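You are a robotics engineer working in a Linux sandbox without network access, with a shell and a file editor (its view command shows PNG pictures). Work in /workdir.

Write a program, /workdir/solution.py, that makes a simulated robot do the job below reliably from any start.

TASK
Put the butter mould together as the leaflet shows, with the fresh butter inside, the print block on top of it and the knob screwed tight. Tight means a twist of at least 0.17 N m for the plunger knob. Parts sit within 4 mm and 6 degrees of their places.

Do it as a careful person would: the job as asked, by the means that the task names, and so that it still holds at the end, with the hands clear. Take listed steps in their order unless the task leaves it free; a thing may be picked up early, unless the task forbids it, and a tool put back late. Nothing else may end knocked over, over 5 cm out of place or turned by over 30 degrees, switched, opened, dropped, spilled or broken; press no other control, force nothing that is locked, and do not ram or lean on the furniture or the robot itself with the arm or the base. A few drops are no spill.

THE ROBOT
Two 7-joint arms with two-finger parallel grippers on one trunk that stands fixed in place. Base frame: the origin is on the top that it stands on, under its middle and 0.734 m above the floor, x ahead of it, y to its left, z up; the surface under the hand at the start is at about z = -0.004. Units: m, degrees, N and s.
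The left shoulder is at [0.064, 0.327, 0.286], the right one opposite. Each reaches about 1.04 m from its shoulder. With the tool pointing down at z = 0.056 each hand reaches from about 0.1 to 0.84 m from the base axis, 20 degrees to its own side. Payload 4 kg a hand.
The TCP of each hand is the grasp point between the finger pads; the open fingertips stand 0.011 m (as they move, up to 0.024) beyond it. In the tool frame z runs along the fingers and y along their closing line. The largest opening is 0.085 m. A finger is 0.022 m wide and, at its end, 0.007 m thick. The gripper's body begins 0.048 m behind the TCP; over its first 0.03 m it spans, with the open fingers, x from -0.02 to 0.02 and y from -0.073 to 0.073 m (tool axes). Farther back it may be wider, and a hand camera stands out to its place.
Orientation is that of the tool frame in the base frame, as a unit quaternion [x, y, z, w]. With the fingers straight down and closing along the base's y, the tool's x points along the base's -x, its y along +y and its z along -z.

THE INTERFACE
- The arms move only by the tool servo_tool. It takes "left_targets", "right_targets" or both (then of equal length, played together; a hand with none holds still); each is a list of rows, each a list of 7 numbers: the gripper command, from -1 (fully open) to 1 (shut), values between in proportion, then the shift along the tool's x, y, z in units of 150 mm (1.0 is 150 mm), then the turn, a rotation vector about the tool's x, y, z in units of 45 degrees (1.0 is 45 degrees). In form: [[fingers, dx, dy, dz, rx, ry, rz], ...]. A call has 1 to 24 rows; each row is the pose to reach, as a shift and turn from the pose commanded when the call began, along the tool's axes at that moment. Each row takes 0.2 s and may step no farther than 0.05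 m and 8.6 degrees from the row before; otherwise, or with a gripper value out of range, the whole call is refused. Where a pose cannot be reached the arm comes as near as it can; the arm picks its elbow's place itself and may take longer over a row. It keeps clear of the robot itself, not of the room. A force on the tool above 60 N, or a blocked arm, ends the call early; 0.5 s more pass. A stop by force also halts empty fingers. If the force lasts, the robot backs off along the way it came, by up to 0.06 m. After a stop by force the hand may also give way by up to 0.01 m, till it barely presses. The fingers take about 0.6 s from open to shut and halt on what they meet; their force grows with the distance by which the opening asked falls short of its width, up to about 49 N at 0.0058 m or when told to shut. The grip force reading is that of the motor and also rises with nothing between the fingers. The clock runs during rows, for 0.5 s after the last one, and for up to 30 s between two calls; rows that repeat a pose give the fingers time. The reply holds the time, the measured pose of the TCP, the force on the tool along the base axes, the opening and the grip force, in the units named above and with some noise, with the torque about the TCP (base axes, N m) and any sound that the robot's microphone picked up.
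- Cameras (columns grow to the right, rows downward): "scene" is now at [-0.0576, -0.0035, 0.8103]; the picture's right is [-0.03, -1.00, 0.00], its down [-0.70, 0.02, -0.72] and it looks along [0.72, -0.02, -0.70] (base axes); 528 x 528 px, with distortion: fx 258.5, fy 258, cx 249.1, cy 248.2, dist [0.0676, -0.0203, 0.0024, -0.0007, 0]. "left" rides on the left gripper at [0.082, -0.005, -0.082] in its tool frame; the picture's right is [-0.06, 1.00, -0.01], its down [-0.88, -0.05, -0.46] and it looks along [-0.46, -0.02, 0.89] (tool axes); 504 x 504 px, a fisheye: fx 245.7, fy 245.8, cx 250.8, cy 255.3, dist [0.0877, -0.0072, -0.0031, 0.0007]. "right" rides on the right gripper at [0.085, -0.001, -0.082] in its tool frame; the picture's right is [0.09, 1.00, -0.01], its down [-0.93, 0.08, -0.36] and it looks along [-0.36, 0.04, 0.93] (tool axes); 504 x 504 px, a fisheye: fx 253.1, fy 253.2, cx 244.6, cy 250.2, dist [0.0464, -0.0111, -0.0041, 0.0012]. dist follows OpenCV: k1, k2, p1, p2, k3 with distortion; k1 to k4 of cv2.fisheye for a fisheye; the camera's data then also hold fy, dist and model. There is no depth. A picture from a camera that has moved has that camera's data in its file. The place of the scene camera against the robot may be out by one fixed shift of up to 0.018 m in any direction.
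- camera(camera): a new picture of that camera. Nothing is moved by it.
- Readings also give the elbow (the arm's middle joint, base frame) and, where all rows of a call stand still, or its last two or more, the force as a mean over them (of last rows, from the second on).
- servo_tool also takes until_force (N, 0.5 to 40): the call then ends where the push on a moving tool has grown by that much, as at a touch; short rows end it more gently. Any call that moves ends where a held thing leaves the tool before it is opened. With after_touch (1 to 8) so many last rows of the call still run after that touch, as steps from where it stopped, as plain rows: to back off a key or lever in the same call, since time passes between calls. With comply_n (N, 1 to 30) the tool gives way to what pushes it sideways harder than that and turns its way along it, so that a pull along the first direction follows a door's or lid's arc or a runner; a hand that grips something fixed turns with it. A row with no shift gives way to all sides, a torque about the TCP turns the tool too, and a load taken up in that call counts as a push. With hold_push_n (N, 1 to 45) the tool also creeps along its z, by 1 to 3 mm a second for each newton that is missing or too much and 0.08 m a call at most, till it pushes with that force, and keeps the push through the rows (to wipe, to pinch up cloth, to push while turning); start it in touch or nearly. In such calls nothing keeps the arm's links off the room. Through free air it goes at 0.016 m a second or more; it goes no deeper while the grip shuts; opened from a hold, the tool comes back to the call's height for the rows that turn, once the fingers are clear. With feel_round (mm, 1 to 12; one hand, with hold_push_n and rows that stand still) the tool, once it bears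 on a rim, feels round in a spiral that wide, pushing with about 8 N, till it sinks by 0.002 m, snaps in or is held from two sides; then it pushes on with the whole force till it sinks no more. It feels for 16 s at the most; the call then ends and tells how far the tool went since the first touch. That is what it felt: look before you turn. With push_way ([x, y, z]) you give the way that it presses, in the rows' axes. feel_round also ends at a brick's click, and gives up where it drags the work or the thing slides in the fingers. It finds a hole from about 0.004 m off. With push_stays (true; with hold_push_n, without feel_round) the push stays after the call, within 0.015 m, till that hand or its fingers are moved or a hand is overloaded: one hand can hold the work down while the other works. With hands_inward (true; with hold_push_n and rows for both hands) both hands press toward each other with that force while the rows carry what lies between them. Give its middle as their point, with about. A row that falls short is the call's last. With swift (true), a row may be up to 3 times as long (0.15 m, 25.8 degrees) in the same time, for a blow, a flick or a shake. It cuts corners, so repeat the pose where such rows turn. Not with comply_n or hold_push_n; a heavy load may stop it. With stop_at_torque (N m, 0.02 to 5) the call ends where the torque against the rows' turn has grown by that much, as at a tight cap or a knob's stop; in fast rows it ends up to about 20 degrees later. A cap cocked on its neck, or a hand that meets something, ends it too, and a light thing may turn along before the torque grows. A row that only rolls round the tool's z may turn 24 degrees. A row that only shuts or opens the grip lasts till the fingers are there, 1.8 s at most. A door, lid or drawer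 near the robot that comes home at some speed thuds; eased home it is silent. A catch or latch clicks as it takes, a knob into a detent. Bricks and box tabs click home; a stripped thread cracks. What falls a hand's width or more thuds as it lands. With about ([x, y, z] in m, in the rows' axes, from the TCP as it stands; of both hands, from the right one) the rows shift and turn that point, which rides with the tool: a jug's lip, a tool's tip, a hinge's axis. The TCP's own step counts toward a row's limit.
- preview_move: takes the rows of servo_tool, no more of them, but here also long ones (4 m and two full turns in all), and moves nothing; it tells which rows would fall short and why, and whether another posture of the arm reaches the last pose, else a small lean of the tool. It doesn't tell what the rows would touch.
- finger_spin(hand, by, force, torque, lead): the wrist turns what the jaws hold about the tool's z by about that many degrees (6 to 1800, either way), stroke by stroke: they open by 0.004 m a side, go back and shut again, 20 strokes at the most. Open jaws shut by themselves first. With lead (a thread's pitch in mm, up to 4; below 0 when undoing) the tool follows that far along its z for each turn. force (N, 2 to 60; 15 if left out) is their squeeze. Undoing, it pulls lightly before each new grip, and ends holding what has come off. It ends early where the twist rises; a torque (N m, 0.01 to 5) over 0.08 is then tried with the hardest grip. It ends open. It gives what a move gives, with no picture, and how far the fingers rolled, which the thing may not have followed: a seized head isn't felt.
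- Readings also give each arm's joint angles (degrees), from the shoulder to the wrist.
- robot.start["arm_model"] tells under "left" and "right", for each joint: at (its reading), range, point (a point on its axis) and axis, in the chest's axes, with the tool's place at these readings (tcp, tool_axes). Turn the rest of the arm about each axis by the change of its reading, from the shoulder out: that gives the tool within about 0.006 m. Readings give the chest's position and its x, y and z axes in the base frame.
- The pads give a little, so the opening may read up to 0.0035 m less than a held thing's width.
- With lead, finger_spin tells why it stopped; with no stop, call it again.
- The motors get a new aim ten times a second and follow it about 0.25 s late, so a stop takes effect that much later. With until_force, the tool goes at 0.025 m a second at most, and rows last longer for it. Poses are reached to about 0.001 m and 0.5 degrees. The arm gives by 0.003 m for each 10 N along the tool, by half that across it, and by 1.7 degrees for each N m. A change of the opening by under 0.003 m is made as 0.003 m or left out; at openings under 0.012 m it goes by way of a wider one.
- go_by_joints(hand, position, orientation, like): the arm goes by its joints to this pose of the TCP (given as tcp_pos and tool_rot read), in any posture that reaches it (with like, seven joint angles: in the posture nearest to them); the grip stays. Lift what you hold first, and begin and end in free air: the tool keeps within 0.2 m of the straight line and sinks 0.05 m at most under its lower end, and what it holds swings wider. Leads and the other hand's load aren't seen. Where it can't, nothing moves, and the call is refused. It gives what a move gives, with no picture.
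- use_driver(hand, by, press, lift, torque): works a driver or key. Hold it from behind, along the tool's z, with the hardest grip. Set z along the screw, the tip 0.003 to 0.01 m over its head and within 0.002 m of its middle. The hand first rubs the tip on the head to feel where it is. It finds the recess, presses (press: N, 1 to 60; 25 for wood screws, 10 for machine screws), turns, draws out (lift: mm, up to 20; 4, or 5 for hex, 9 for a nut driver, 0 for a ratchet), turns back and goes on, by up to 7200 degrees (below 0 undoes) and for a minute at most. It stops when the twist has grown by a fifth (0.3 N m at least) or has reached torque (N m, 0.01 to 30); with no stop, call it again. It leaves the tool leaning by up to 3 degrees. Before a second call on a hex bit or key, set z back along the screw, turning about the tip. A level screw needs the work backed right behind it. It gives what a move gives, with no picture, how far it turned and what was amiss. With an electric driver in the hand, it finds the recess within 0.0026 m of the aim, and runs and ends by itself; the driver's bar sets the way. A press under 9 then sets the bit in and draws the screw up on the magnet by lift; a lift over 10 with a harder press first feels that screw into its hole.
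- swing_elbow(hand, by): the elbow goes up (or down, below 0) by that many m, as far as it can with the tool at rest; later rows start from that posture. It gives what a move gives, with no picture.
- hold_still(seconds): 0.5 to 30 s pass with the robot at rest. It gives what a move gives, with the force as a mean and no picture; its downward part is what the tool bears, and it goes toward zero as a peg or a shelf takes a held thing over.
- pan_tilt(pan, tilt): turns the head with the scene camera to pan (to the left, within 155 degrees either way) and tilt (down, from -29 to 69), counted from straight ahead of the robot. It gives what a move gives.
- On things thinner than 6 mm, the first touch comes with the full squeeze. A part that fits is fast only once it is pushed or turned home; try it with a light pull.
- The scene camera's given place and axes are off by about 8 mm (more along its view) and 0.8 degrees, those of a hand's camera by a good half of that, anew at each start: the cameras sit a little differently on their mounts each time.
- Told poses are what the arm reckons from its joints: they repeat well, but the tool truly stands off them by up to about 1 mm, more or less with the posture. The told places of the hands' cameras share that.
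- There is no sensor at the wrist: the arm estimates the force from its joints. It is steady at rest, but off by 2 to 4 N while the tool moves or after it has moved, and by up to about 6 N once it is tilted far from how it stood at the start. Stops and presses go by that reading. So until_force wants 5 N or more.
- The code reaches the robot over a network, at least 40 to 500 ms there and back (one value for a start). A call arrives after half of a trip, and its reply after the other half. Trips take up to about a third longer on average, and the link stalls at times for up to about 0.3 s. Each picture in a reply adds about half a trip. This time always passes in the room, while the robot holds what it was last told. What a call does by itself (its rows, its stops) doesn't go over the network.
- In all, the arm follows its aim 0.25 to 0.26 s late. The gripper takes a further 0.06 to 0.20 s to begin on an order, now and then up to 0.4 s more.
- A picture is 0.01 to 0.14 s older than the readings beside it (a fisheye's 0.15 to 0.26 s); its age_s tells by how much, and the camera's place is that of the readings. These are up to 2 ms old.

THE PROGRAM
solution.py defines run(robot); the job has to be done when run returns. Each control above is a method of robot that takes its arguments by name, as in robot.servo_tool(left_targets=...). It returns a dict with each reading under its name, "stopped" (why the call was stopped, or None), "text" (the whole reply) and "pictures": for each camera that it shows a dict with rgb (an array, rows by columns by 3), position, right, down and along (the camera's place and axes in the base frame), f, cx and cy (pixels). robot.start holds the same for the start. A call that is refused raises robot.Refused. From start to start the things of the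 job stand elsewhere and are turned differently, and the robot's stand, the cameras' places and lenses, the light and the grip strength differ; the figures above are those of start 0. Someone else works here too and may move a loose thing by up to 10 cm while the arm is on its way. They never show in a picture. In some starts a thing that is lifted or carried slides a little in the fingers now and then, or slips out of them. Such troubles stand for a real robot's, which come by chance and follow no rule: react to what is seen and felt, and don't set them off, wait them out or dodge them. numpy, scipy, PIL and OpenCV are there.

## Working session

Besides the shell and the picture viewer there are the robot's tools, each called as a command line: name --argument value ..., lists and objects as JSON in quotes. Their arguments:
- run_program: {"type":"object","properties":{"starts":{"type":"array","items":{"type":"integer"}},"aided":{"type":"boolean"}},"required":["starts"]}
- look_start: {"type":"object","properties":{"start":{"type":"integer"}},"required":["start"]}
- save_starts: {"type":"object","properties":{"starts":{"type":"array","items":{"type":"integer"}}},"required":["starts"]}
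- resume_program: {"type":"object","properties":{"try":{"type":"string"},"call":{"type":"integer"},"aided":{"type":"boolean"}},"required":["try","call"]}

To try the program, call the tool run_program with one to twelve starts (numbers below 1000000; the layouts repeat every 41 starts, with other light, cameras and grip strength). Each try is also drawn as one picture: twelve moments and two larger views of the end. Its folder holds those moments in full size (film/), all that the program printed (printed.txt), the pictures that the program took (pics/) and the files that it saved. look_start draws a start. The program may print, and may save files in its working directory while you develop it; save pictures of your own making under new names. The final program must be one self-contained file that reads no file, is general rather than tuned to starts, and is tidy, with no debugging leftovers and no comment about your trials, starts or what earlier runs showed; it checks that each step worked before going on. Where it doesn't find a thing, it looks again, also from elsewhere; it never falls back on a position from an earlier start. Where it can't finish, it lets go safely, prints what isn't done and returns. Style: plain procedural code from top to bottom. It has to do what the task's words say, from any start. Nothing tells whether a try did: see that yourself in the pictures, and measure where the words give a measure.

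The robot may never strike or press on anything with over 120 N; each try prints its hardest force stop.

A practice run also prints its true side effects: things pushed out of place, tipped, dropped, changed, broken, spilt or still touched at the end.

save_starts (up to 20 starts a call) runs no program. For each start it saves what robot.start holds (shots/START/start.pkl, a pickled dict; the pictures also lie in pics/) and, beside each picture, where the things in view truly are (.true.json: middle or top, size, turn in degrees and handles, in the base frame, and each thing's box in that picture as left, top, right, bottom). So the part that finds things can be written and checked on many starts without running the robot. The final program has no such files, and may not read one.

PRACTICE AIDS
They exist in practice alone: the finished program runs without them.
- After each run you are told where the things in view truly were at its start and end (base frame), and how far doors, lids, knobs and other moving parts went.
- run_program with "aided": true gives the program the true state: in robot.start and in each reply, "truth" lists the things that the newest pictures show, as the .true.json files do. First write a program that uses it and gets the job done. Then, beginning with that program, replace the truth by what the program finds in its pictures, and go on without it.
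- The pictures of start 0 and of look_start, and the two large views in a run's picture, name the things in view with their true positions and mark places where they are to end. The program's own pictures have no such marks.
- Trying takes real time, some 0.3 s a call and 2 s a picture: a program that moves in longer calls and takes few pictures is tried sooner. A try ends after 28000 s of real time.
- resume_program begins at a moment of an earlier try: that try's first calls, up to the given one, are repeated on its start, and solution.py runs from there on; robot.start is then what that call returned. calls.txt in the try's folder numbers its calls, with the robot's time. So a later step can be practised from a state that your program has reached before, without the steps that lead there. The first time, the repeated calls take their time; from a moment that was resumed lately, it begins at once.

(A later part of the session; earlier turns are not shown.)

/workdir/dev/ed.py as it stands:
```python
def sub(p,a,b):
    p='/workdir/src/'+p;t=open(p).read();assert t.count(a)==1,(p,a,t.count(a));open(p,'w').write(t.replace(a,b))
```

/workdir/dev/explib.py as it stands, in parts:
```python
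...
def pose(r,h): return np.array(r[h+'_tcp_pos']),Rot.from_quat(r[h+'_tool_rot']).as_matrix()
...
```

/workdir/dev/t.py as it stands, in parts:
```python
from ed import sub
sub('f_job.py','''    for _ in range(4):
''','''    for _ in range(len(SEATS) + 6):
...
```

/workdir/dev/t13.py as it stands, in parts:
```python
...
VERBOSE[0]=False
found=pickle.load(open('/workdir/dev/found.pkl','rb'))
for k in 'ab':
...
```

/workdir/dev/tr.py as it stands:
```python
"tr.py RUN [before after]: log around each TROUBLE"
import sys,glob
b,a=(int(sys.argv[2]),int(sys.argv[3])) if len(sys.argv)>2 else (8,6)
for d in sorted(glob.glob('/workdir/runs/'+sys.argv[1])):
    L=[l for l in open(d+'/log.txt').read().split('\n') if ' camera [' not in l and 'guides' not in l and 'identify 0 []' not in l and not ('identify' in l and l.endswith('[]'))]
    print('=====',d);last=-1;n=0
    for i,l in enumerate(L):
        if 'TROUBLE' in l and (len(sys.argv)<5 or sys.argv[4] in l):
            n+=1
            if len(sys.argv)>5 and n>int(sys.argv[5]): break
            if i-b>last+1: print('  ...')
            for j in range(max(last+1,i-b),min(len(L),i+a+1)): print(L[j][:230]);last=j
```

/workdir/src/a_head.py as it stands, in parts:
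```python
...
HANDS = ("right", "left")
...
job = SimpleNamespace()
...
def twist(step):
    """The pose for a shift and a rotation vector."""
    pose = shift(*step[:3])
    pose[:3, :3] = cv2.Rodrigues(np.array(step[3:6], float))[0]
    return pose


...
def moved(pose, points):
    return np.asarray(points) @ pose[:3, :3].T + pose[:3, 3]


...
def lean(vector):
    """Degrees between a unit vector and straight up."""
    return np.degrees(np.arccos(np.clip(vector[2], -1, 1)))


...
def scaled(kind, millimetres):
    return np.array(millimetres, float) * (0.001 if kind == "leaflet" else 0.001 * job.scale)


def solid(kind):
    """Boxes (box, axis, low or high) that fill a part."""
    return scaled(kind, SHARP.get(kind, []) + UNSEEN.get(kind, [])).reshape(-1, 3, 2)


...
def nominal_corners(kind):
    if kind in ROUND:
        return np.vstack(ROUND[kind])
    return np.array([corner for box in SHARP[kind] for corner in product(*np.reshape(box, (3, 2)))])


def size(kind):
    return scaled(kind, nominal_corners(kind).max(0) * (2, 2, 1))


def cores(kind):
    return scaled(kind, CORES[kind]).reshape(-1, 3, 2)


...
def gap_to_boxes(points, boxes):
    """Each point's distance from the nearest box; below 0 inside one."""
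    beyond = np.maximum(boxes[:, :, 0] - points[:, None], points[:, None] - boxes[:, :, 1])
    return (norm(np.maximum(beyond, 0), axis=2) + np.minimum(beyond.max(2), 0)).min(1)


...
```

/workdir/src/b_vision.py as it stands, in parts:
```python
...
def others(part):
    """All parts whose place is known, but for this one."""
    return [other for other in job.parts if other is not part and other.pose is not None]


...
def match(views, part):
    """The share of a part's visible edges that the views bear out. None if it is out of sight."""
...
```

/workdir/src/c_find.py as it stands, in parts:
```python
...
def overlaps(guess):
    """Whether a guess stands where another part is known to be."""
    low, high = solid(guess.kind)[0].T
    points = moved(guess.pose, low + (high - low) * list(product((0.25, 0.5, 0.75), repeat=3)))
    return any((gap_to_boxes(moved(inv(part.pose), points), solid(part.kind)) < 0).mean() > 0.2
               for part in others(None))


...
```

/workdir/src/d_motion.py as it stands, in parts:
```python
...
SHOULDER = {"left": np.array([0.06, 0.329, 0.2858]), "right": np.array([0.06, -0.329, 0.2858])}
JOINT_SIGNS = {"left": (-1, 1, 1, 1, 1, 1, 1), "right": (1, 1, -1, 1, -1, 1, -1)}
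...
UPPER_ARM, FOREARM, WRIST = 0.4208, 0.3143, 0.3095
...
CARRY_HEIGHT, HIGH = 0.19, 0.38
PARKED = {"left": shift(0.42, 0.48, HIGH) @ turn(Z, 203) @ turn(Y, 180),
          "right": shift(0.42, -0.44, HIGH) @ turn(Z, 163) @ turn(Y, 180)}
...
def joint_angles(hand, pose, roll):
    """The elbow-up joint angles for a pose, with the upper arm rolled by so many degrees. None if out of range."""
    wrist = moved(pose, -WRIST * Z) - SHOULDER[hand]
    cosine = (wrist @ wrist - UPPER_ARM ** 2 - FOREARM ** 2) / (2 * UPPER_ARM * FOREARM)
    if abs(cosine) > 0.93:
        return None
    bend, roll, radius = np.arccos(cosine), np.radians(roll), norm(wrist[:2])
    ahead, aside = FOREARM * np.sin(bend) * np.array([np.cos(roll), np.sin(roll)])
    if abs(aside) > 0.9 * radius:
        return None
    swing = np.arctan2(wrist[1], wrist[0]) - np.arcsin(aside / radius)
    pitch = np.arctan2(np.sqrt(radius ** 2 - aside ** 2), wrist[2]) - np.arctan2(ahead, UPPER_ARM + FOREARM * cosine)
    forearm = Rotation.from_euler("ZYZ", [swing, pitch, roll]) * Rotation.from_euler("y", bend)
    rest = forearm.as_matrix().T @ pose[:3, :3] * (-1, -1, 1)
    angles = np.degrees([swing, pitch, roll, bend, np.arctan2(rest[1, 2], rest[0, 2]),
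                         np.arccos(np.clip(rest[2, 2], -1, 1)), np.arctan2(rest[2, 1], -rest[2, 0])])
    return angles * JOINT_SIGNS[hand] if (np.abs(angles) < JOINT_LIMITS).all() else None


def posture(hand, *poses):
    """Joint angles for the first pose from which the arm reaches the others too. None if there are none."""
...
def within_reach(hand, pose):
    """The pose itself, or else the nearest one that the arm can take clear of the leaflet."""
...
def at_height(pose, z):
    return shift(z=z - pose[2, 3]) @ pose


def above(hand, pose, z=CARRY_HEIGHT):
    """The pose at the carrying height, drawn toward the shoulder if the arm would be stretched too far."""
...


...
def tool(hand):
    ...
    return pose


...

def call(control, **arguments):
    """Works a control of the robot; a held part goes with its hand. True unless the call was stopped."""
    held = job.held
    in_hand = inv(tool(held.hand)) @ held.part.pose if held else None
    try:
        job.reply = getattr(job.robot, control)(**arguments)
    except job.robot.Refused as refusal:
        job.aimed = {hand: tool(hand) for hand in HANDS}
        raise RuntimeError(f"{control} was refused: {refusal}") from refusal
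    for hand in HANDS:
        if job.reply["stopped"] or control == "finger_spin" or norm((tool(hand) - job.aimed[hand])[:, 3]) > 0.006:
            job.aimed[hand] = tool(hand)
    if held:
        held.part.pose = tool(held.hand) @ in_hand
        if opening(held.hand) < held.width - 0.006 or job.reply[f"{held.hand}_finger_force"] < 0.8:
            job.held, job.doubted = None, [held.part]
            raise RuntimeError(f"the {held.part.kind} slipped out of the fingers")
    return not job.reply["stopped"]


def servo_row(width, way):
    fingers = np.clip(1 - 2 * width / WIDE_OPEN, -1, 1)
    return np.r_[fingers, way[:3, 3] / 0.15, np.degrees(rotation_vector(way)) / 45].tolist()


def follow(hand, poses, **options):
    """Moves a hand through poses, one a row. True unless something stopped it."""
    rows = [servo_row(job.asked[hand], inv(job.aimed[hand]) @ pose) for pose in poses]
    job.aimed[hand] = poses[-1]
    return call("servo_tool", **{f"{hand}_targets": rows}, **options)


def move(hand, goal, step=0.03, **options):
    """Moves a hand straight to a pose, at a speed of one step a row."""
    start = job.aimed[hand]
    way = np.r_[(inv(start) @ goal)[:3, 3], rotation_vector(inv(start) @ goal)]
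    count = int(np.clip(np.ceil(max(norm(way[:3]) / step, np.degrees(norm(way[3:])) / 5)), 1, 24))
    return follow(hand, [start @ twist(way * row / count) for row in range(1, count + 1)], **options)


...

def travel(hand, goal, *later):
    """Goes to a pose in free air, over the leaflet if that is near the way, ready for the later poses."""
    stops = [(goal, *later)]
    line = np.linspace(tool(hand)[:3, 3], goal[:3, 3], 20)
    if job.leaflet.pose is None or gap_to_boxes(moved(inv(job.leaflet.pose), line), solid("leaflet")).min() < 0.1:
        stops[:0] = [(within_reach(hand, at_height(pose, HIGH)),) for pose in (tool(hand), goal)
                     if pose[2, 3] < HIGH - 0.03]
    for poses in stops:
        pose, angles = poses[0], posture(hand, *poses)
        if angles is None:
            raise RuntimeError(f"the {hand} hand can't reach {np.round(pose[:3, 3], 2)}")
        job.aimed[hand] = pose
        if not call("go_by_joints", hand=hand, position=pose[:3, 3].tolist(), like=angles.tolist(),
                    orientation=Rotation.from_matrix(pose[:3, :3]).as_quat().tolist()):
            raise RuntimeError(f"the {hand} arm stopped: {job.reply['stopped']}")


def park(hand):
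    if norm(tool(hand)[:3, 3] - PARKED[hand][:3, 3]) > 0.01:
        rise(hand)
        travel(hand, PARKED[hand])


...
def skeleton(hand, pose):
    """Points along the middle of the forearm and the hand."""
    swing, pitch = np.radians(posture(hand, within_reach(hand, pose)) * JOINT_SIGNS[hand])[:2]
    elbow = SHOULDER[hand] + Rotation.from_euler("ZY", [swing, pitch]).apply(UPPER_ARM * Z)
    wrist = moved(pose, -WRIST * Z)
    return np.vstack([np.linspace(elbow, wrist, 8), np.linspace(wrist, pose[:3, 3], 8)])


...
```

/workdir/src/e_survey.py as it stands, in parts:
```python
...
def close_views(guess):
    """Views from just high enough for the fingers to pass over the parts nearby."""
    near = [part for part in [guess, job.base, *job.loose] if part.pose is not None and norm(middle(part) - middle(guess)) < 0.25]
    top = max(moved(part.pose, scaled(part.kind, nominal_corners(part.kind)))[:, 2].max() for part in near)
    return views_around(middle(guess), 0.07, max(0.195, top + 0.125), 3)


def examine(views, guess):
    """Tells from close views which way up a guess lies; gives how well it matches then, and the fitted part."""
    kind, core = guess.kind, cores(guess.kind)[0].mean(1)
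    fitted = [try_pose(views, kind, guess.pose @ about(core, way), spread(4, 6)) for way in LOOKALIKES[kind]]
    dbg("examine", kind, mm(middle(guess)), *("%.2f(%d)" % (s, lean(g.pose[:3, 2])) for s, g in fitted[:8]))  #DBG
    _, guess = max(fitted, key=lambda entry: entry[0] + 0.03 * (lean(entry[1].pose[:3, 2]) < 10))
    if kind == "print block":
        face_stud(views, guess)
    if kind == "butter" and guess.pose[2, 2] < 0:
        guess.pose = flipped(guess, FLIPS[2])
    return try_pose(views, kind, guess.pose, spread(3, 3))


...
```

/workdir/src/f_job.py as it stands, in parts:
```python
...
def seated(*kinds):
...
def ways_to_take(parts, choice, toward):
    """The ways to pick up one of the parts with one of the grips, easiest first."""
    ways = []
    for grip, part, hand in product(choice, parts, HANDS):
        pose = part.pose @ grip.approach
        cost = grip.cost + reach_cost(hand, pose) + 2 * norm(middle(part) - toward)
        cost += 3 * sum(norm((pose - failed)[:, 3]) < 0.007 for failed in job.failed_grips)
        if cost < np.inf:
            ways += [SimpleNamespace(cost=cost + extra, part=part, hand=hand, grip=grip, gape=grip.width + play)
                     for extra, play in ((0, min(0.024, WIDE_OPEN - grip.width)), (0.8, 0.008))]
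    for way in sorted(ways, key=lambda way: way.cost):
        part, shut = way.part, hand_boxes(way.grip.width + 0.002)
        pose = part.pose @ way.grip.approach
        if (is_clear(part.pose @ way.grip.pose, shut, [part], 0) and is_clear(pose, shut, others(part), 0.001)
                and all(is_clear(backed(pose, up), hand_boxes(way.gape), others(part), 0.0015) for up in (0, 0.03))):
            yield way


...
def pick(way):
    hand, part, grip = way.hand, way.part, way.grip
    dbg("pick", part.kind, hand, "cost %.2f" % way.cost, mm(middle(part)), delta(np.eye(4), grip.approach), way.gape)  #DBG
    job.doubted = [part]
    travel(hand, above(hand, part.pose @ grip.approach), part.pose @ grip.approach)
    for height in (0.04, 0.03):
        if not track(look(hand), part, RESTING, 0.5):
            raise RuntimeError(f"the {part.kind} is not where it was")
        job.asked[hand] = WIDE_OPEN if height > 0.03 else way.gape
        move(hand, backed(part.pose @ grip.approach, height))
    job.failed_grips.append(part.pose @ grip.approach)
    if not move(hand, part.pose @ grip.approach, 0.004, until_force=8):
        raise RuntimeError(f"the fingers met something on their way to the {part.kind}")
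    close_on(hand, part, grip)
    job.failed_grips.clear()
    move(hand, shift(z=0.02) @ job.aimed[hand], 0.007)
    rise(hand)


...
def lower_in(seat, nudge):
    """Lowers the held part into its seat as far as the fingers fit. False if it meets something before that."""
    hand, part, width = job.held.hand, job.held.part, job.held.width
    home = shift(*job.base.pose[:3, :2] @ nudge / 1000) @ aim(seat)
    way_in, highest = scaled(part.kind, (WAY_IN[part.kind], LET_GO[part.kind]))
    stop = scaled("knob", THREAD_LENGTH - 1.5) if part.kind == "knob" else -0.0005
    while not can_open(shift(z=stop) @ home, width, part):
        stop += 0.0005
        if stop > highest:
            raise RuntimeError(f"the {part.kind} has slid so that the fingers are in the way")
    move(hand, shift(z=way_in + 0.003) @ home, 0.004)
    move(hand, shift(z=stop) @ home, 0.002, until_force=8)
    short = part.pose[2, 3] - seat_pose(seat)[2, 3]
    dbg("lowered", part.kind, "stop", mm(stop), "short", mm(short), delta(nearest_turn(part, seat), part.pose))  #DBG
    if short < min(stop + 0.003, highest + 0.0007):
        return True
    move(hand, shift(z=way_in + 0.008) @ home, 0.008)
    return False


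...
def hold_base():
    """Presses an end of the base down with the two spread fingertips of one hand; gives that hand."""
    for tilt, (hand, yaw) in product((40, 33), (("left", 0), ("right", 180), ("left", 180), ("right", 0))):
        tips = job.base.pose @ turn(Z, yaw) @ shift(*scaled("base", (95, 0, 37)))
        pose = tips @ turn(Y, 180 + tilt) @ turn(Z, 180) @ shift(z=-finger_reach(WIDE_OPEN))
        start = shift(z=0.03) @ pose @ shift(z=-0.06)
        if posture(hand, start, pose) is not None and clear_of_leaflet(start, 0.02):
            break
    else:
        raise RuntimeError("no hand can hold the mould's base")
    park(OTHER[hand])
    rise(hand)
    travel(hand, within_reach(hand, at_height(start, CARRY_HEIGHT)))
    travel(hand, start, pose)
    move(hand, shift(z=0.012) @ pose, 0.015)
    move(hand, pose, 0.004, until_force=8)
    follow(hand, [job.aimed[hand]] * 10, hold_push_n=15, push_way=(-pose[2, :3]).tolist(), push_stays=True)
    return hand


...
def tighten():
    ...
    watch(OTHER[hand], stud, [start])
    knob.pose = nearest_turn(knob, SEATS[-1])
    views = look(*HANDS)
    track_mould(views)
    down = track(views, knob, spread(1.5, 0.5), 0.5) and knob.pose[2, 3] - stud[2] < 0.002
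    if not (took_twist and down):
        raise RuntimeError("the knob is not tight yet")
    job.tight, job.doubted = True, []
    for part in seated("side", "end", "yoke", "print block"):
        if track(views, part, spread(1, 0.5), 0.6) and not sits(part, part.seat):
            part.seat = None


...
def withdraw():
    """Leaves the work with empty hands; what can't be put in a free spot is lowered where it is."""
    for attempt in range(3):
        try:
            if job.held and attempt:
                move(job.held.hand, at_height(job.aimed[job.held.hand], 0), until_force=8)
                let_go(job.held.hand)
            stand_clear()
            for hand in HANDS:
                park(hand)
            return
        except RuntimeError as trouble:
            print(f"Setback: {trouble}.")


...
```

```bash
cd /workdir && awk '/TROUBLE/{n++} n>=1' runs/024_start8/log.txt | grep -v -E 'camera|guides|track base' | head -95 | cut -c1-175
```

```text
    TROUBLE the yoke slipped out of the fingers
230 t405.1 servo l  p[293.2, -277.8, 190.2] F[-0.7, 0.3, -1.5] w23.0 g0.0 ['heard: thud']
231 t406.6 servo l  p[293.2, -277.8, 190.1] F[-0.7, 0.2, -1.5] w85.0 g0.0
232 t411.4 go_by l  p[420.1, 480.1, 380.1] F[0.0, 1.5, -3.1] w85.0 g0.0 q[-21, 10, 3, 82, -1, 88, 1]
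233 t418.2 go_by r  p[263.4, -251.2, 219.6] F[1.5, 0.4, -0.3] w85.0 g0.1 q[18, -6, -3, 130, 0, 56, 118]
236 t424.7 go_by r  p[319.5, -247.9, 220.1] F[-0.9, 0.3, -0.5] w85.0 g0.1 q[13, 2, -4, 122, 0, 56, 31]
239 t430.8 go_by r  p[323.3, -304.2, 219.7] F[1.4, 1.6, 1.4] w85.0 g0.0 q[8, 0, 3, 124, 0, 56, -46]
242 t437.6 go_by r  p[266.1, -307.9, 219.6] F[2.4, 2.0, 0.7] w85.0 g0.0 q[3, -8, -3, 131, 0, 56, -137]
    seek yoke [293.0, -277.8, 160.8] 0.83[ 0.314 -0.283  0.017] 0.83[ 0.314 -0.283  0.017] 0.72[ 0.322 -0.285  0.01 ]
245 t450.4 go_by r  p[319.3, -274.8, 114.6] F[-0.3, -1.2, 1.3] w85.0 g0.1 q[12, 14, 0, 134, 1, 31, -135]
248 t458.7 go_by r  p[304.2, -282.7, 114.9] F[2.6, 1.4, 3.4] w85.0 g0.0 q[8, 13, -3, 137, 2, 30, -14]
251 t467.0 go_by r  p[318.8, -291.6, 114.7] F[0.6, 0.8, 0.3] w85.0 g0.0 q[5, 14, -3, 135, 1, 31, 109]
    examine yoke [314.3, -283.1, 17.1] 0.86(90) 0.82(4) 0.60(90) 0.53(174)
    examine yoke [322.1, -285.3, 9.7] 0.76(2) 0.60(90) 0.55(170) 0.86(90)
    examine yoke [325.9, -271.7, 11.6] 0.63(1) 0.56(89) 0.46(165) 0.51(90)
    examined yoke 0.8585 [314.7, -283.2, 17.3] 90.06
    sits ('yoke', 75, 0, 61, 90) [-150.5, -410.8, -68.1] d[164.4, -406.7, -53.3] r[-80.3, 48.5, -48.9]
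    pick yoke right cost 0.99 [314.7, -283.2, 17.3] d[-0.0, -21.1, 22.3] r[0.0, 127.3, 127.3] 0.03885
254 t473.3 go_by r  p[322.0, -285.3, 190.3] F[0.0, 2.2, -1.2] w85.0 g0.0 q[12, 4, 3, 127, 0, 49, 64]
    track yoke *0.84 d[-0.3, 0.0, -0.4] r[-0.0, 0.1, 0.0] | 0.84 
257 t476.2 servo r  p[321.3, -285.0, 77.6] F[1.4, 1.2, 1.9] w85.0 g0.1
    track yoke *0.90 d[0.2, -0.0, 0.8] r[-0.0, 0.3, 0.0] | 0.91 
260 t478.9 servo r  p[322.3, -285.2, 68.1] F[1.6, 2.0, 0.4] w38.2 g0.0
261 t481.2 servo r {'until_force': 8} p[322.0, -285.3, 38.3] F[1.0, 1.8, 3.9] w38.2 g0.0
262 t482.4 servo r  p[322.0, -285.4, 38.4] F[1.1, 1.8, 3.8] w18.3 g0.1
263 t483.5 servo r  p[321.9, -285.3, 38.4] F[1.0, 1.7, 4.1] w15.6 g22.5
    grip yoke 14.9 15.6 22.5
264 t484.7 servo r  p[322.4, -285.3, 58.3] F[0.0, 2.1, 0.3] w15.6 g22.0
265 t486.9 servo r  p[322.4, -285.7, 190.7] F[0.6, 0.3, 1.5] w15.6 g22.1
    handover yoke cost 4.20 d[38.1, 0.0, 46.3] r[-0.0, -156.0, -0.0]
266 t493.0 go_by r  p[374.9, -214.9, 196.7] F[2.3, 1.2, 0.9] w12.1 g0.0 q[28, 17, 0, 110, 10, 61, -22] ['heard: thud', 'stopped (right hand): the held thing left the tool; the
    TROUBLE the yoke slipped out of the fingers
267 t494.0 servo r  p[374.9, -215.1, 196.5] F[2.3, 1.2, 0.9] w21.1 g0.2
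268 t495.5 servo r  p[374.9, -215.1, 196.5] F[2.3, 1.2, 0.8] w85.0 g0.0
269 t500.3 go_by r  p[374.4, -252.1, 219.7] F[0.6, 2.0, -0.3] w85.0 g0.2 q[14, 8, 1, 115, 0, 57, -101]
272 t506.7 go_by r  p[412.7, -209.9, 220.2] F[-0.8, -0.2, 0.9] w85.0 g0.1 q[17, 15, -2, 107, 1, 59, -17]
275 t513.0 go_by r  p[370.8, -171.6, 220.0] F[1.2, -0.2, 2.0] w85.0 g0.0 q[25, 12, -3, 111, 1, 57, 65]
278 t520.0 go_by r  p[332.9, -213.4, 220.3] F[0.7, 2.3, 1.5] w85.0 g0.0 q[18, 5, -5, 119, 0, 56, 159]
    seek yoke [372.5, -211.9, 174.6] 0.85[ 0.37  -0.213  0.017] 0.85[ 0.37  -0.213  0.017] 0.74[ 0.37  -0.219  0.01 ]
281 t531.4 go_by r  p[380.0, -213.4, 145.4] F[-0.8, 2.7, 3.3] w85.0 g0.0 q[20, 18, 0, 120, 0, 43, 157]
284 t539.7 go_by r  p[364.5, -220.9, 146.0] F[1.1, 1.2, -0.5] w85.0 g0.1 q[20, 16, 0, 123, 0, 42, 38]
287 t548.0 go_by r  p[365.3, -203.4, 145.6] F[1.4, -0.5, 1.1] w85.0 g0.0 q[23, 16, 1, 122, -1, 42, -85]
    examine yoke [369.8, -212.6, 17.3] 0.82(90) 0.61(2) 0.55(89) 0.52(175)
    examine yoke [369.8, -219.1, 9.7] 0.62(2) 0.56(89) 0.51(178) 0.82(90)
    examine yoke [369.9, -227.4, 16.5] 0.56(89) 0.62(2) 0.82(90) 0.54(176)
    examined yoke 0.8247 [370.3, -212.9, 17.2] 90.12
    sits ('yoke', 75, 0, 61, 90) [-94.8, -340.5, -68.1] d[-158.2, 300.1, -53.3] r[-85.0, -35.2, 34.8]
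    pick yoke right cost 0.74 [370.3, -212.9, 17.2] d[-0.0, -21.1, 22.3] r[0.0, 127.3, 127.3] 0.03885
290 t555.4 go_by r  p[370.8, -220.2, 190.2] F[-0.1, 1.8, 1.2] w85.0 g0.0 q[19, 12, 0, 117, 0, 51, -18]
    track yoke *0.85 d[0.3, 0.0, -0.1] r[-0.0, 0.3, 0.0] | 0.85 
293 t558.2 servo r  p[369.7, -220.2, 78.3] F[1.2, 1.8, 2.9] w85.0 g0.1
    track yoke *0.83 d[-0.5, -0.0, 0.5] r[-0.0, 0.2, 0.0] | 0.84 
296 t561.0 servo r  p[369.7, -221.5, 68.0] F[0.7, 2.0, 0.0] w39.8 g0.0
297 t563.2 servo r {'until_force': 8} p[370.5, -220.8, 37.6] F[1.4, -0.6, 1.2] w39.8 g0.1
298 t564.2 servo r  p[370.3, -220.8, 38.0] F[1.2, 0.0, 0.9] w18.3 g0.1
299 t565.3 servo r  p[370.3, -220.8, 38.0] F[1.4, -0.1, 1.0] w16.0 g21.8
    grip yoke 14.9 16 21.8
300 t566.5 servo r  p[370.1, -221.2, 58.2] F[0.9, 1.7, -1.3] w16.0 g21.7
301 t568.6 servo r  p[370.1, -221.1, 190.7] F[1.0, 1.6, 0.0] w16.0 g21.2
    handover yoke cost 4.20 d[38.1, 0.0, 46.3] r[-0.0, -156.0, -0.0]
302 t576.1 go_by r  p[547.6, -20.6, 244.6] F[0.0, -0.5, 0.8] w15.6 g21.8 q[11, 34, 1, 90, -54, 61, -137]
303 t585.1 go_by l  p[572.5, 77.4, 312.5] F[0.7, -0.8, -2.0] w85.0 g0.0 q[14, 32, 18, 80, -56, 79, -162]
    track yoke 0.71  | *0.91 d[-1.2, 3.2, 0.1] r[-0.0, 0.1, 0.2] | 0.90 
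307 t588.5 servo l  p[570.7, 46.9, 278.7] F[0.0, 1.5, -3.9] w28.5 g0.1
    track yoke *0.90 d[-0.0, 0.6, -0.1] r[-0.0, 0.0, 0.0] | 0.90  | 0.90 
311 t592.8 servo l {'until_force': 8} p[570.9, 23.1, 253.2] F[0.4, 1.9, -3.2] w28.5 g0.0
312 t593.9 servo l  p[571.4, 22.9, 253.0] F[0.4, 2.0, -3.0] w17.2 g0.0
313 t594.9 servo l  p[571.3, 22.8, 253.1] F[0.3, 2.0, -2.4] w14.0 g13.7
    grip yoke 13.9 14 13.7
314 t596.0 servo r  p[547.5, -20.5, 244.3] F[-0.2, -0.4, 0.9] w25.0 g0.0
315 t598.2 servo r  p[547.9, -70.6, 293.7] F[0.9, 2.6, 1.3] w25.0 g0.1
316 t599.5 servo r  p[547.9, -70.4, 293.3] F[0.8, 2.6, 1.3] w85.0 g0.0
317 t607.3 go_by r  p[420.5, -439.6, 380.4] F[0.6, 3.1, -1.0] w85.0 g0.1 q[-19, 8, -2, 84, 0, 88, 0]
318 go_by_joints REFUSED it found no way there; nothing moved
    TROUBLE go_by_joints was refused: it found no way there; nothing moved
319 t614.2 go_by l  p[609.3, 250.2, 189.7] F[-0.6, -0.5, -0.8] w14.0 g14.4 q[21, 33, 2, 89, 27, 51, -82]
320 t616.1 servo l  p[608.8, 250.6, 85.9] F[0.1, 0.9, -2.4] w14.0 g14.4
321 t619.7 servo l {'until_force': 7} p[608.8, 251.1, 56.2] F[-0.7, 1.8, -1.5] w14.0 g14.4
322 t620.8 servo l  p[609.0, 249.9, 56.0] F[-0.2, 1.9, -1.6] w23.0 g0.0
323 t622.4 servo l  p[608.8, 250.9, 96.3] F[-0.6, 0.5, -1.8] w23.0 g0.0
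324 t624.1 servo l  p[608.9, 250.8, 95.9] F[-0.6, 0.4, -1.9] w85.0 g0.1
325 t625.7 servo l  p[608.8, 250.7, 190.2] F[-0.3, -0.9, -0.9] w85.0 g0.1
326 t628.0 go_by l  p[626.3, 317.7, 220.0] F[-1.7, 0.5, -3.2] w85.0 g0.0 q[2, 39, 2, 67, -1, 75, -103]
329 t634.5 go_by l  p[673.9, 287.9, 220.4] F[0.0, 0.5, -1.8] w85.0 g0.0 q[4, 46, 0, 52, 0, 82, -17]
332 t641.0 go_by l  p[644.2, 240.1, 220.2] F[-1.2, 0.8, -2.5] w85.0 g0.1 q[8, 42, -1, 60, 1, 77, 68]
335 t647.8 go_by l  p[596.3, 269.8, 220.1] F[-1.1, 2.0, -0.6] w85.0 g0.1 q[4, 35, -3, 74, 2, 71, 160]
    seek yoke [635.2, 278.8, 24.8] 0.96[0.635 0.278 0.024] 0.87[0.635 0.278 0.024] 0.86[0.635 0.278 0.024]
338 t659.6 go_by l  p[644.5, 281.8, 114.7] F[-2.0, 1.5, -3.0] w85.0 g0.1 q[3, 47, -2, 71, 2, 62, 155]
341 t667.8 go_by l  p[627.5, 284.6, 114.9] F[-1.2, 0.3, -2.7] w85.0 g0.0 q[5, 45, 1, 75, -1, 60, 37]
344 t676.1 go_by l  p[632.9, 269.1, 114.6] F[0.2, 1.0, -2.9] w85.0 g0.1 q[7, 46, 1, 74, -1, 60, -84]
    examine yoke [634.7, 278.3, 23.6] 0.91(0) 0.44(95) 0.66(178) 0.51(84)
    examine yoke [621.0, 264.1, 22.7] 0.67(0) 0.38(86) 0.53(178) 0.39(92)
    examine yoke [639.8, 273.2, 31.2] 0.44(95) 0.91(0) 0.51(84) 0.66(178)
    examined yoke 0.91 [634.8, 278.3, 24.1] 0.6736
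    sits ('yoke', 75, 0, 61, 90) [169.6, 150.8, -60.4] d[17.0, 226.3, -60.4] r[0.0, -0.0, -89.6]
```

```bash
cd /workdir && cat > dev/slides.py <<'E'
import sys,glob,re
for d in sorted(glob.glob('/workdir/runs/'+sys.argv[1])):
    out=[];held=None
    for l in open(d+'/log.txt'):
        m=re.match(r'\s+grip (.*?) [\d.]+ [\d.]+ ([\d.]+)',l)
        if m: held=m[1];out.append('| %s %d'%(held[:3],float(m[2])))
        m=re.match(r'\s+track (.*?) [*\d].*d\[(.*?)\] r\[(.*?)\]',l)
        if m and m[1]==held:
            dd,r=eval(m[2]),eval(m[3])
            if max(map(abs,dd))>1.6 or max(map(abs,r))>2: out.append('d%s r%.0f'%(list(dd),max(r,key=abs)))
        if 'TROUBLE' in l: out.append('!'+l.split('TROUBLE')[1].strip()[4:24]);held=None
        if 'sits' in l: held=None
    print(d[-8:],*out)
E
python3 dev/slides.py '024_start[128]*' | cut -c1-900; python3 dev/slides.py '015_*' | cut -c1-400; python3 dev/tr.py 024_start2 5 3 | cut -c1-200;  python3 dev/tr.py 024_start1 4 2 | cut -c1-200; python3 dev/tr.py 024_start11 9 1 slid | cut -c1-200
```

```text
4_start1 | sid 15 !side slipped out of  | sid 16 | sid 17 | end 14 | end 18 d[0.1, 0.4, -2.8] r-0 | yok 20 d[0.2, 0.3, -6.1] r-0 | yok 14 !yoke slipped out of  !yoke is not where it | yok 20 | yok 14 | but 2 | but 3 | pri 15 | kno 12
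_start11 | sid 17 | sid 14 !side slipped out of  | sid 17 | end 12 | end 20 | yok 13 !y_joints was refused !y_joints was refused !y_joints was refused | yok 14 d[-0.6, 0.2, 1.8] r1 !yoke has slid so tha | yok 13 | but 2 d[1.7, -0.3, -1.7] r0 | pri 14 | kno 21
_start12 | sid 28 | sid 28 d[0.0, -0.2, -5.6] r-0 | end 38 | end 38 | yok 15 d[0.4, 0.3, -1.7] r0 | yok 15 | but 3 d[-2.2, -0.7, -2.8] r1 !print block is not w | pri 19 | kno 18 d[-0.5, -0.6, -2.1] r-0
4_start2 | sid 22 | sid 22 d[0.4, 0.4, -7.3] r-0 | end 31 d[-0.6, 0.1, -2.5] r-0 | end 32 | yok 18 !yoke slipped out of  | yok 19 | yok 19 | but 3 !right arm stopped: s !butter is not where  | but 1 | but 3 | pri 16 | kno 16
4_start8 | sid 38 d[0.3, -0.1, -3.8] r-0 | sid 20 | end 14 | end 51 | yok 13 | yok 13 !yoke slipped out of  | yok 22 !yoke slipped out of  | yok 21 d[-1.2, 3.2, 0.1] r0 | yok 13 !y_joints was refused | yok 15 | but 3 | pri 13 | kno 19
5_start1 !d is not to be found !d is not to be found | sid 71 | sid 72 d[0.7, -0.3, -2.7] r-0 !end is not where it  !d is not to be found !d is not to be found !d is not to be found !d is not to be found !end is not where it  !d is not to be found !d is not to be found !d is not to be found !d is not to be found !d is not to be found
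_start10 !d is not to be found !d is not to be found !d is not to be found !d is not to be found !d is not to be found !d is not to be found !d is not to be found !d is not to be found !d is not to be found !d is not to be found !d is not to be found !d is not to be found !d is not to be found !d is not to be found !d is not to be found
_start11 !d is not to be found !d is not to be found !d is not to be found !d is not to be found !d is not to be found !d is not to be found !d is not to be found !d is not to be found !d is not to be found !d is not to be found !d is not to be found !d is not to be found !d is not to be found !d is not to be found !d is not to be found
_start12 !d is not to be found !d is not to be found !d is not to be found !d is not to be found !d is not to be found !d is not to be found !d is not to be found !d is not to be found !d is not to be found !d is not to be found !d is not to be found !d is not to be found !d is not to be found !d is not to be found !d is not to be found
_start13 !d is not to be found !d is not to be found !d is not to be found !d is not to be found !d is not to be found !d is not to be found !d is not to be found !d is not to be found !d is not to be found !d is not to be found !d is not to be found !d is not to be found !d is not to be found !d is not to be found !d is not to be found
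_start14 !d is not to be found !d is not to be found !d is not to be found !d is not to be found !d is not to be found !d is not to be found !d is not to be found !d is not to be found !d is not to be found !d is not to be found !d is not to be found !d is not to be found !d is not to be found !d is not to be found !d is not to be found
_start29 !d is not to be found !d is not to be found !d is not to be found !d is not to be found !d is not to be found !d is not to be found !d is not to be found !d is not to be found !d is not to be found !d is not to be found !d is not to be found !d is not to be found !d is not to be found !d is not to be found !d is not to be found
5_start3 !d is not to be found !d is not to be found !d is not to be found !d is not to be found !d is not to be found !d is not to be found !d is not to be found !d is not to be found !d is not to be found !d is not to be found !d is not to be found !d is not to be found !d is not to be found !d is not to be found !d is not to be found
5_start4 !d is not to be found !d is not to be found | sid 80 | sid 80 !and can take the end !and can take the end !and can take the end !and can take the end !and can take the end !and can take the end !and can take the end !and can take the end !and can take the end !and can take the end !and can take the end
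5_start6 !d is not to be found !d is not to be found !d is not to be found !d is not to be found !d is not to be found !d is not to be found !d is not to be found !d is not to be found !d is not to be found !d is not to be found !d is not to be found !d is not to be found !d is not to be found !d is not to be found !d is not to be found
5_start7 !d is not to be found !d is not to be found !d is not to be found !d is not to be found !d is not to be found !d is not to be found !d is not to be found !d is not to be found !d is not to be found !d is not to be found !d is not to be found !d is not to be found !d is not to be found !d is not to be found !d is not to be found
5_start8 !d is not to be found !d is not to be found !d is not to be found !d is not to be found !d is not to be found | sid 76 | sid 76 !side slipped out of  | sid 76 | sid 76 d[-2.0, 0.1, -2.2] r2 d[-2.0, 0.1, -2.2] r2 !end is not where it  !end is not where it  !d is not to be found !end is not where it  !end is not where it  !d is not to be found !d is not to be found
===== /workdir/runs/024_start2
  ...
195 t351.9 servo r  p[488.0, -267.8, 49.8] F[-0.7, 0.7, -0.4] w17.1 g0.1
196 t353.1 servo r  p[488.0, -267.8, 49.8] F[-0.7, 0.5, -0.1] w13.5 g18.9
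    grip yoke 13.7 13.5 18.9
197 t354.2 servo r  p[488.3, -267.9, 69.2] F[-0.7, -0.7, -0.2] w13.5 g19.1
198 t355.2 servo r  p[487.7, -267.9, 115.2] F[-1.7, 0.8, -1.9] w11.7 g0.0 ['stopped in row 3 (right hand): the held thing left the tool; the commanded pose is now the measured one']
    TROUBLE the yoke slipped out of the fingers
199 t356.2 servo r  p[488.0, -267.9, 115.1] F[-0.9, -0.1, -2.5] w20.4 g0.2
200 t357.6 servo r  p[487.9, -268.1, 155.6] F[-1.2, 0.1, -2.2] w20.4 g0.0
201 t359.0 servo r  p[487.9, -268.1, 155.3] F[-1.1, 0.2, -2.1] w85.2 g0.0
  ...
303 t534.8 servo r  p[635.1, -74.8, 51.7] F[-0.2, 0.8, -0.1] w48.3 g3.3
    grip butter 49.8 48.3 3.3
304 t536.0 servo r  p[634.9, -75.2, 70.6] F[0.7, -0.6, -2.3] w48.0 g3.0
305 t537.8 servo r  p[634.6, -75.2, 189.3] F[1.1, -1.1, -1.1] w48.0 g2.8
306 t541.8 go_by r  p[574.5, -29.1, 190.9] F[1.2, 0.9, -3.0] w48.0 g2.2 q[30, 44, 0, 62, 0, 74, -27] ['stopped (right hand): the held thing left the tool; the commanded pose is now the measured one']
    TROUBLE the right arm stopped: stopped (right hand): the held thing left the tool; the commanded pose is now the measured one
307 t546.0 go_by l  p[420.0, 480.6, 380.2] F[1.9, -0.5, -2.3] w84.9 g0.0 q[-20, 10, 4, 82, -1, 88, 1]
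308 t547.8 go_by r  p[556.5, -272.3, 189.5] F[-0.8, 0.4, -1.1] w48.0 g2.9 q[7, 32, 1, 86, 0, 62, -13]
309 t549.6 servo r  p[556.4, -271.9, 80.6] F[-1.2, 1.0, -0.9] w48.0 g3.2
  ...
    pick butter right cost 0.58 [554.6, -271.9, 25.2] d[-0.0, 0.0, 45.4] r[0.0, 180.0, 0.0] 0.07377
337 t620.7 go_by r  p[554.7, -272.1, 189.9] F[0.9, 1.0, 0.0] w85.2 g0.1 q[6, 31, -1, 86, 1, 62, -14]
    track butter *0.75 d[-0.1, -0.0, 0.0] r[0.0, 0.0, -0.2] | 0.75 
340 t623.5 servo r  p[554.2, -271.7, 90.7] F[1.6, -0.9, -0.1] w85.2 g0.0
    track butter *0.00 d[0.0, 0.0, 0.0] r[0.0, -0.0, -0.0] | 0.00 
    TROUBLE the butter is not where it was
343 t626.4 servo r  p[554.8, -271.7, 190.1] F[0.4, -1.3, -2.3] w84.9 g0.0
344 t630.1 go_by l  p[419.9, 479.6, 380.2] F[1.5, -0.7, -0.9] w85.2 g0.1 q[-21, 10, 2, 82, 0, 88, 0]
345 t636.8 go_by r  p[538.5, -236.0, 220.0] F[0.6, -0.3, -0.8] w85.2 g0.0 q[11, 28, 0, 86, 0, 66, 104]
===== /workdir/runs/024_start1
  ...
72 t206.9 servo l  p[424.7, 230.6, 68.5] F[2.5, -1.6, 2.6] w10.5 g15.8
    grip side 10.6 10.5 15.8
73 t208.4 servo l  p[424.2, 230.9, 88.5] F[0.5, -0.1, 1.3] w10.5 g16.0
74 t210.2 servo l  p[424.6, 231.1, 170.2] F[2.1, -2.2, 2.7] w7.4 g0.0 ['stopped in row 5 (left hand): the held thing left the tool; the commanded pose is now the measured one']
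    TROUBLE the side slipped out of the fingers
75 t211.5 servo l  p[424.6, 231.2, 170.3] F[1.8, -1.7, 2.3] w16.8 g0.1
76 t213.2 servo l  p[424.4, 231.0, 210.4] F[2.3, -1.9, 1.4] w16.8 g0.2
  ...
283 t603.3 servo l  p[541.8, 270.9, 47.0] F[2.4, -1.6, 1.4] w13.7 g14.8
    grip yoke 13.5 13.7 14.8
284 t604.8 servo l  p[541.5, 271.0, 67.1] F[0.5, -1.7, 0.9] w13.7 g14.6
285 t606.7 servo l  p[541.7, 270.9, 164.3] F[1.0, 0.8, 0.9] w10.9 g0.1 ['stopped in row 6 (left hand): the held thing left the tool; the commanded pose is now the measured one']
    TROUBLE the yoke slipped out of the fingers
286 t608.0 servo l  p[541.8, 271.1, 164.1] F[1.8, 0.9, 1.9] w19.5 g0.0
287 t609.6 servo l  p[541.6, 271.1, 204.4] F[1.5, -0.8, 1.0] w19.5 g0.1
  ...
311 t680.2 go_by r  p[584.2, -154.2, 254.3] F[-1.1, -1.9, 0.8] w85.0 g0.1 q[3, 46, 1, 56, -29, 94, -61]
    pick yoke left cost 0.87 [530.5, 258.2, 3.6] d[-0.0, 0.0, 43.5] r[0.0, 180.0, 0.0] 0.03752
312 t683.1 go_by l  p[533.1, 260.8, 190.3] F[2.3, -1.4, 1.9] w85.0 g0.2 q[5, 32, 0, 85, -5, 68, 48]
    track yoke *0.36 d[-1.0, -0.3, 0.0] r[0.0, 0.2, 1.8] | 0.34 
    TROUBLE the yoke is not where it was
315 t689.3 go_by r  p[420.1, -439.8, 380.2] F[0.3, -1.2, -0.6] w85.0 g0.0 q[-15, 8, 3, 84, 0, 88, 1]
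316 t696.0 go_by l  p[491.2, 251.5, 219.7] F[0.6, -1.2, 3.4] w85.0 g0.2 q[8, 23, -3, 95, 1, 63, 159]
===== /workdir/runs/024_start11
  ...
341 t693.5 servo l  p[274.6, -239.1, 190.8] F[-0.9, 0.4, -0.6] w13.1 g14.0
342 t695.9 go_by l  p[464.3, 117.2, 191.5] F[-1.6, 0.5, -0.6] w13.1 g13.9 q[26, 26, -2, 94, 1, 59, 15]
343 t697.1 go_by r  p[578.4, -81.9, 254.9] F[-0.8, -1.4, 1.4] w85.1 g0.1 q[10, 46, -1, 56, -29, 90, -67]
    track yoke *0.77 d[-0.6, 0.2, 1.8] r[0.0, 1.1, -0.1] | 0.70  | 0.77 
    track base *0.88 d[0.1, 0.0, 0.0] r[-0.0, -0.0, -0.0] | 0.88 
347 t700.5 servo l  p[464.2, 117.4, 128.6] F[-0.8, 2.1, -0.8] w13.1 g14.1
348 t701.6 servo l  p[464.2, 117.7, 128.9] F[-1.0, 1.7, -1.5] w13.1 g67.5
    track yoke *0.74 d[0.2, 0.1, -1.2] r[0.0, 0.2, -0.0] | 0.74  | 0.74 
    track base *0.86 d[-0.3, 0.1, -0.0] r[-0.0, -0.0, -0.0] | 0.86 
    TROUBLE the yoke has slid so that the fingers are in the way
352 t708.6 go_by r  p[419.2, -440.3, 380.2] F[1.6, -1.3, -0.3] w85.1 g0.0 q[-15, 8, 3, 84, 0, 88, 1]
```

```bash
cd /workdir/dev && grep -B6 'pick yoke left cost 0.87' ../runs/024_start1/log.txt | cut -c1-150; cat > /tmp/e.py <<'E'
import sys;sys.path.insert(0,'/workdir/dev')
from ed import sub
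sub('d_motion.py','''    try:
        job.reply = getattr(job.robot, control)(**arguments)
    except job.robot.Refused as refusal:
        job.aimed = {hand: tool(hand) for hand in HANDS}
        raise RuntimeError(f"{control} was refused: {refusal}") from refusal
    for hand in HANDS:
''','''    job.reply = getattr(job.robot, control)(**arguments)
    job.aimed.update(aims or {})
    for hand in HANDS:
''')
sub('d_motion.py','def call(control, **arguments):','def call(control, aims=None, **arguments):')
sub('d_motion.py','''    job.aimed[hand] = poses[-1]
    return call("servo_tool", **{f"{hand}_targets": rows}, **options)
''','''    return call("servo_tool", {hand: poses[-1]}, **{f"{hand}_targets": rows}, **options)
''')
sub('d_motion.py','''def servo_row(''','''def only_slid():
    """Whether the last call was stopped for a part that the fingers do still hold."""
    return "left the tool" in str(job.reply["stopped"])


def servo_row(''')
sub('d_motion.py','''    return follow(hand, [start @ twist(way * row / count) for row in range(1, count + 1)], **options)
''','''    free = follow(hand, [start @ twist(way * row / count) for row in range(1, count + 1)], **options)
    return move(hand, goal, step, **options) if only_slid() else free
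''')
t=open('/workdir/src/d_motion.py').read()
a=t.index('def travel(');b=t.index('def park(')
t=t[:a]+'''def swing(hand, pose, *later):
    """Goes to a pose by the joints, in a posture that suits the later poses too."""
    angles = posture(hand, pose, *later)
    if angles is None:
        raise RuntimeError(f"the {hand} hand can't reach {np.round(pose[:3, 3], 2)}")
    while not call("go_by_joints", {hand: pose}, hand=hand, position=pose[:3, 3].tolist(), like=angles.tolist(),
                   orientation=Rotation.from_matrix(pose[:3, :3]).as_quat().tolist()):
        if not only_slid():
            raise RuntimeError(f"the {hand} arm {job.reply['stopped']}")


def travel(hand, goal, *later):
    """Goes to a pose in free air: straight, or high up if the leaflet is near the way, or else round by the side."""
    line = np.linspace(tool(hand)[:3, 3], goal[:3, 3], 20)
    free = job.leaflet.pose is not None and gap_to_boxes(moved(inv(job.leaflet.pose), line), solid("leaflet")).min() > 0.1
    for route in ("straight", "high", "round")[0 if free else 1:]:
        stops = {"straight": [], "high": [tool(hand), goal], "round": [tool(hand), PARKED[hand], goal]}[route]
        try:
            for stop in stops:
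                if stop is PARKED[hand] or stop[2, 3] < HIGH - 0.03:
                    swing(hand, within_reach(hand, at_height(stop, HIGH)))
            swing(hand, goal, *later)
            return
        except job.robot.Refused:
            continue
    raise RuntimeError(f"the {hand} arm finds no way to {np.round(goal[:3, 3], 2)}")


'''+t[b:]
open('/workdir/src/d_motion.py','w').write(t)
sub('d_motion.py','if stop is PARKED[hand] or stop[2, 3] < HIGH - 0.03:','if route == "round" or stop[2, 3] < HIGH - 0.03:')
sub('d_motion.py','''    """Points along the middle of the forearm and the hand."""
    swing, pitch = np.radians(posture(hand, within_reach(hand, pose)) * JOINT_SIGNS[hand])[:2]
    elbow = SHOULDER[hand] + Rotation.from_euler("ZY", [swing, pitch]).apply(UPPER_ARM * Z)
    wrist = moved(pose, -WRIST * Z)
    return np.vstack([np.linspace(elbow, wrist, 8), np.linspace(wrist, pose[:3, 3], 8)])
''','''    """Points along the middle of the arm and the hand."""
    angles = np.radians(posture(hand, within_reach(hand, pose)) * JOINT_SIGNS[hand])
    elbow = SHOULDER[hand] + Rotation.from_euler("ZY", angles[:2]).apply(UPPER_ARM * Z)
    joints = SHOULDER[hand], elbow, moved(pose, -WRIST * Z), pose[:3, 3]
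    return np.linspace(joints[:-1], joints[1:], 8).reshape(-1, 3)
''')
sub('d_motion.py','''    swing = np.arctan2(wrist[1], wrist[0]) - np.arcsin(aside / radius)''','''    yaw = np.arctan2(wrist[1], wrist[0]) - np.arcsin(aside / radius)''')
sub('d_motion.py','Rotation.from_euler("ZYZ", [swing, pitch, roll])','Rotation.from_euler("ZYZ", [yaw, pitch, roll])')
sub('d_motion.py','np.degrees([swing, pitch, roll, bend','np.degrees([yaw, pitch, roll, bend')
sub('f_job.py','hold_push_n=15','hold_push_n=30')
sub('f_job.py','seated("side", "end", "yoke", "print block")','seated("side", "yoke", "print block")')
sub('f_job.py','''        if stop > highest:
''','''        if stop > highest + 0.003:
''')
sub('f_job.py','if short < min(stop + 0.003, highest + 0.0007):','if short < np.clip(highest + 0.0007, stop + 0.0012, stop + 0.003):')
sub('f_job.py','''        cost += 3 * sum(norm((pose - failed)[:, 3]) < 0.007 for failed in job.failed_grips)
''','''        cost += sum(0.7 * (hand == used) + 3 * (norm((pose - tried)[:, 3]) < 0.007) for used, tried in job.failed_grips)
''')
sub('f_job.py','''    job.failed_grips.append(part.pose @ grip.approach)
''','')
sub('f_job.py','''    job.doubted = [part]
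    travel(hand, above(hand, part.pose @ grip.approach), part.pose @ grip.approach)
''','''    job.doubted = [part]
    job.failed_grips.append((hand, part.pose @ grip.approach))
    travel(hand, above(hand, part.pose @ grip.approach), part.pose @ grip.approach)
''')
t=open('/workdir/src/f_job.py').read().replace('except RuntimeError as trouble','except (RuntimeError, job.robot.Refused) as trouble');open('/workdir/src/f_job.py','w').write(t)
sub('a_head.py','''def cores(kind):''','''def corners(part):
    return moved(part.pose, scaled(part.kind, nominal_corners(part.kind)))


def cores(kind):''')
sub('e_survey.py','max(moved(part.pose, scaled(part.kind, nominal_corners(part.kind)))[:, 2].max() for part in near)','max(corners(part)[:, 2].max() for part in near)')
sub('c_find.py','''    """Whether a guess stands where another part is known to be."""
    low, high = solid(guess.kind)[0].T
    points = moved(guess.pose, low + (high - low) * list(product((0.25, 0.5, 0.75), repeat=3)))
    return any((gap_to_boxes(moved(inv(part.pose), points), solid(part.kind)) < 0).mean() > 0.2
               for part in others(None))
''','''    """Whether a guess is sunk into the board or the table, or stands where another part is known to be."""
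    rim = moved(inv(job.board.pose), corners(guess))
    on_board = (np.abs(rim[:, :2]) < size("board")[:2] / 2 - 0.008).all(1)
    if (rim[:, 2] < np.where(on_board, -0.006, -0.018)).any():
        return True
    low, high = solid(guess.kind)[0].T
    points = moved(guess.pose, low + (high - low) * list(product((0.25, 0.5, 0.75), repeat=3)))
    return any((gap_to_boxes(moved(inv(part.pose), points), solid(part.kind)) < 0).mean() > 0.2
               for part in others(None))
''')
sub('e_survey.py','key=lambda entry: entry[0] + 0.03 * (lean(entry[1].pose[:3, 2]) < 10))','key=lambda entry: entry[0] + 0.02 * (lean(entry[1].pose[:3, 2]) < 10) - overlaps(entry[1]))')
E
python3 /tmp/e.py; cat t8.py; cat t6.py
```

```text
    examine yoke [536.6, 263.4, 10.3] 0.70(87) 0.74(6) 0.47(92) 0.51(176)
    examine yoke [530.1, 258.1, 3.7] 0.74(6) 0.48(92) 0.51(174) 0.70(87)
    examine yoke [538.9, 247.1, 4.6] 0.54(6) 0.44(87) 0.44(174) 0.39(91)
    examined yoke 0.7363 [530.5, 258.2, 3.6] 6.892
    sits ('yoke', 75, 0, 61, 90) [61.3, 213.8, -73.2] d[-67.0, -210.6, -73.1] r[6.3, -3.3, -53.2]
311 t680.2 go_by r  p[584.2, -154.2, 254.3] F[-1.1, -1.9, 0.8] w85.0 g0.1 q[3, 46, 1, 56, -29, 94, -61]
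    pick yoke left cost 0.87 [530.5, 258.2, 3.6] d[-0.0, 0.0, 43.5] r[0.0, 180.0, 0.0] 0.03752
"t8.py RUNGLOB: identify on the survey views of logged runs, compared with truth"
from off import *
VERBOSE[0]=False
_c=candidates
for d in sorted(glob.glob('/workdir/runs/'+sys.argv[1])):
    R=runlog(d.split('/')[-1]);C=cams(R)
    V=[view_at(R,n,False) for n in C[3:11]];view_at(R,C[19])
    T=true_parts(R['start']['truth'])
    for p in job.loose: p.pose=None;p.seat=None
    job.held=None;ALL=[]
    def candidates(*a):
        r=_c(*a);ALL.extend(r);return r
    t=time.time();identify(V,job.board.pose,(0.5,0.27))
    def err(g): return min([norm(middle(g)-middle(q)) for q in T if q.kind==g.kind] or [9])
    print(d.split('/')[-1],'%.0fs'%(time.time()-t),[(p.kind[:3],None if p.pose is None else mm(err(p))) for p in job.loose if p.pose is None or err(p)>.003],
      'min true %.2f'%min(match(V,p) for p in job.loose if p.pose is not None),'false',sorted([(round(float(s),2),g.kind) for s,g in ALL if min(norm(middle(g)-middle(q)) for q in T)>.03 and s>.35])[::-1][:3])
"planner on all layouts"
from off import *
VERBOSE[0]=False
for s in [int(a) for a in sys.argv[1:]] or range(40):
    true_job(s);o='%2d '%s;t0=time.time();job.held=None
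    for seat in SEATS:
        kind=seat[0];parts=[p for p in job.loose if p.kind==kind and not p.seat]
        for way in ways_to_take(parts,[g for g in grips(kind) if g.can_place],seat_pose(seat)[:3,3]):
            home=pose_at_seat(way.hand,way.part,way.grip.pose,way.grip.width,seat)
            if home is not None:
                g=way.grip;x=moved(g.pose,(finger_reach(g.width)-.008)*Z)[0]
                o+=' %s:%s'%(kind[:2],way.hand[0])+('t%d'%round(lean(-g.pose[:3,2])) if lean(-g.pose[:3,2])>1 else '')+('a%d'%round(angle_between(g.pose,g.approach)) if angle_between(g.pose,g.approach)>1 else '')+('o%d'%round(x*1000) if abs(x)>.002 else '')+('n' if way.gape-g.width<.01 else '')+('(%.1f)'%g.cost if g.cost else '')
                a=[round(posture(way.hand,p,above(way.hand,p))[2]) for p in(way.part.pose@g.approach,home)]
                if any(a): o+='r%d,%d'%tuple(a)
                way.part.pose=seat_pose(seat);way.part.seat=seat;break
        else: o+=' %s:FAIL(%d)'%(kind,len(parts))
    print(o,'t%.1f'%(time.time()-t0))
```

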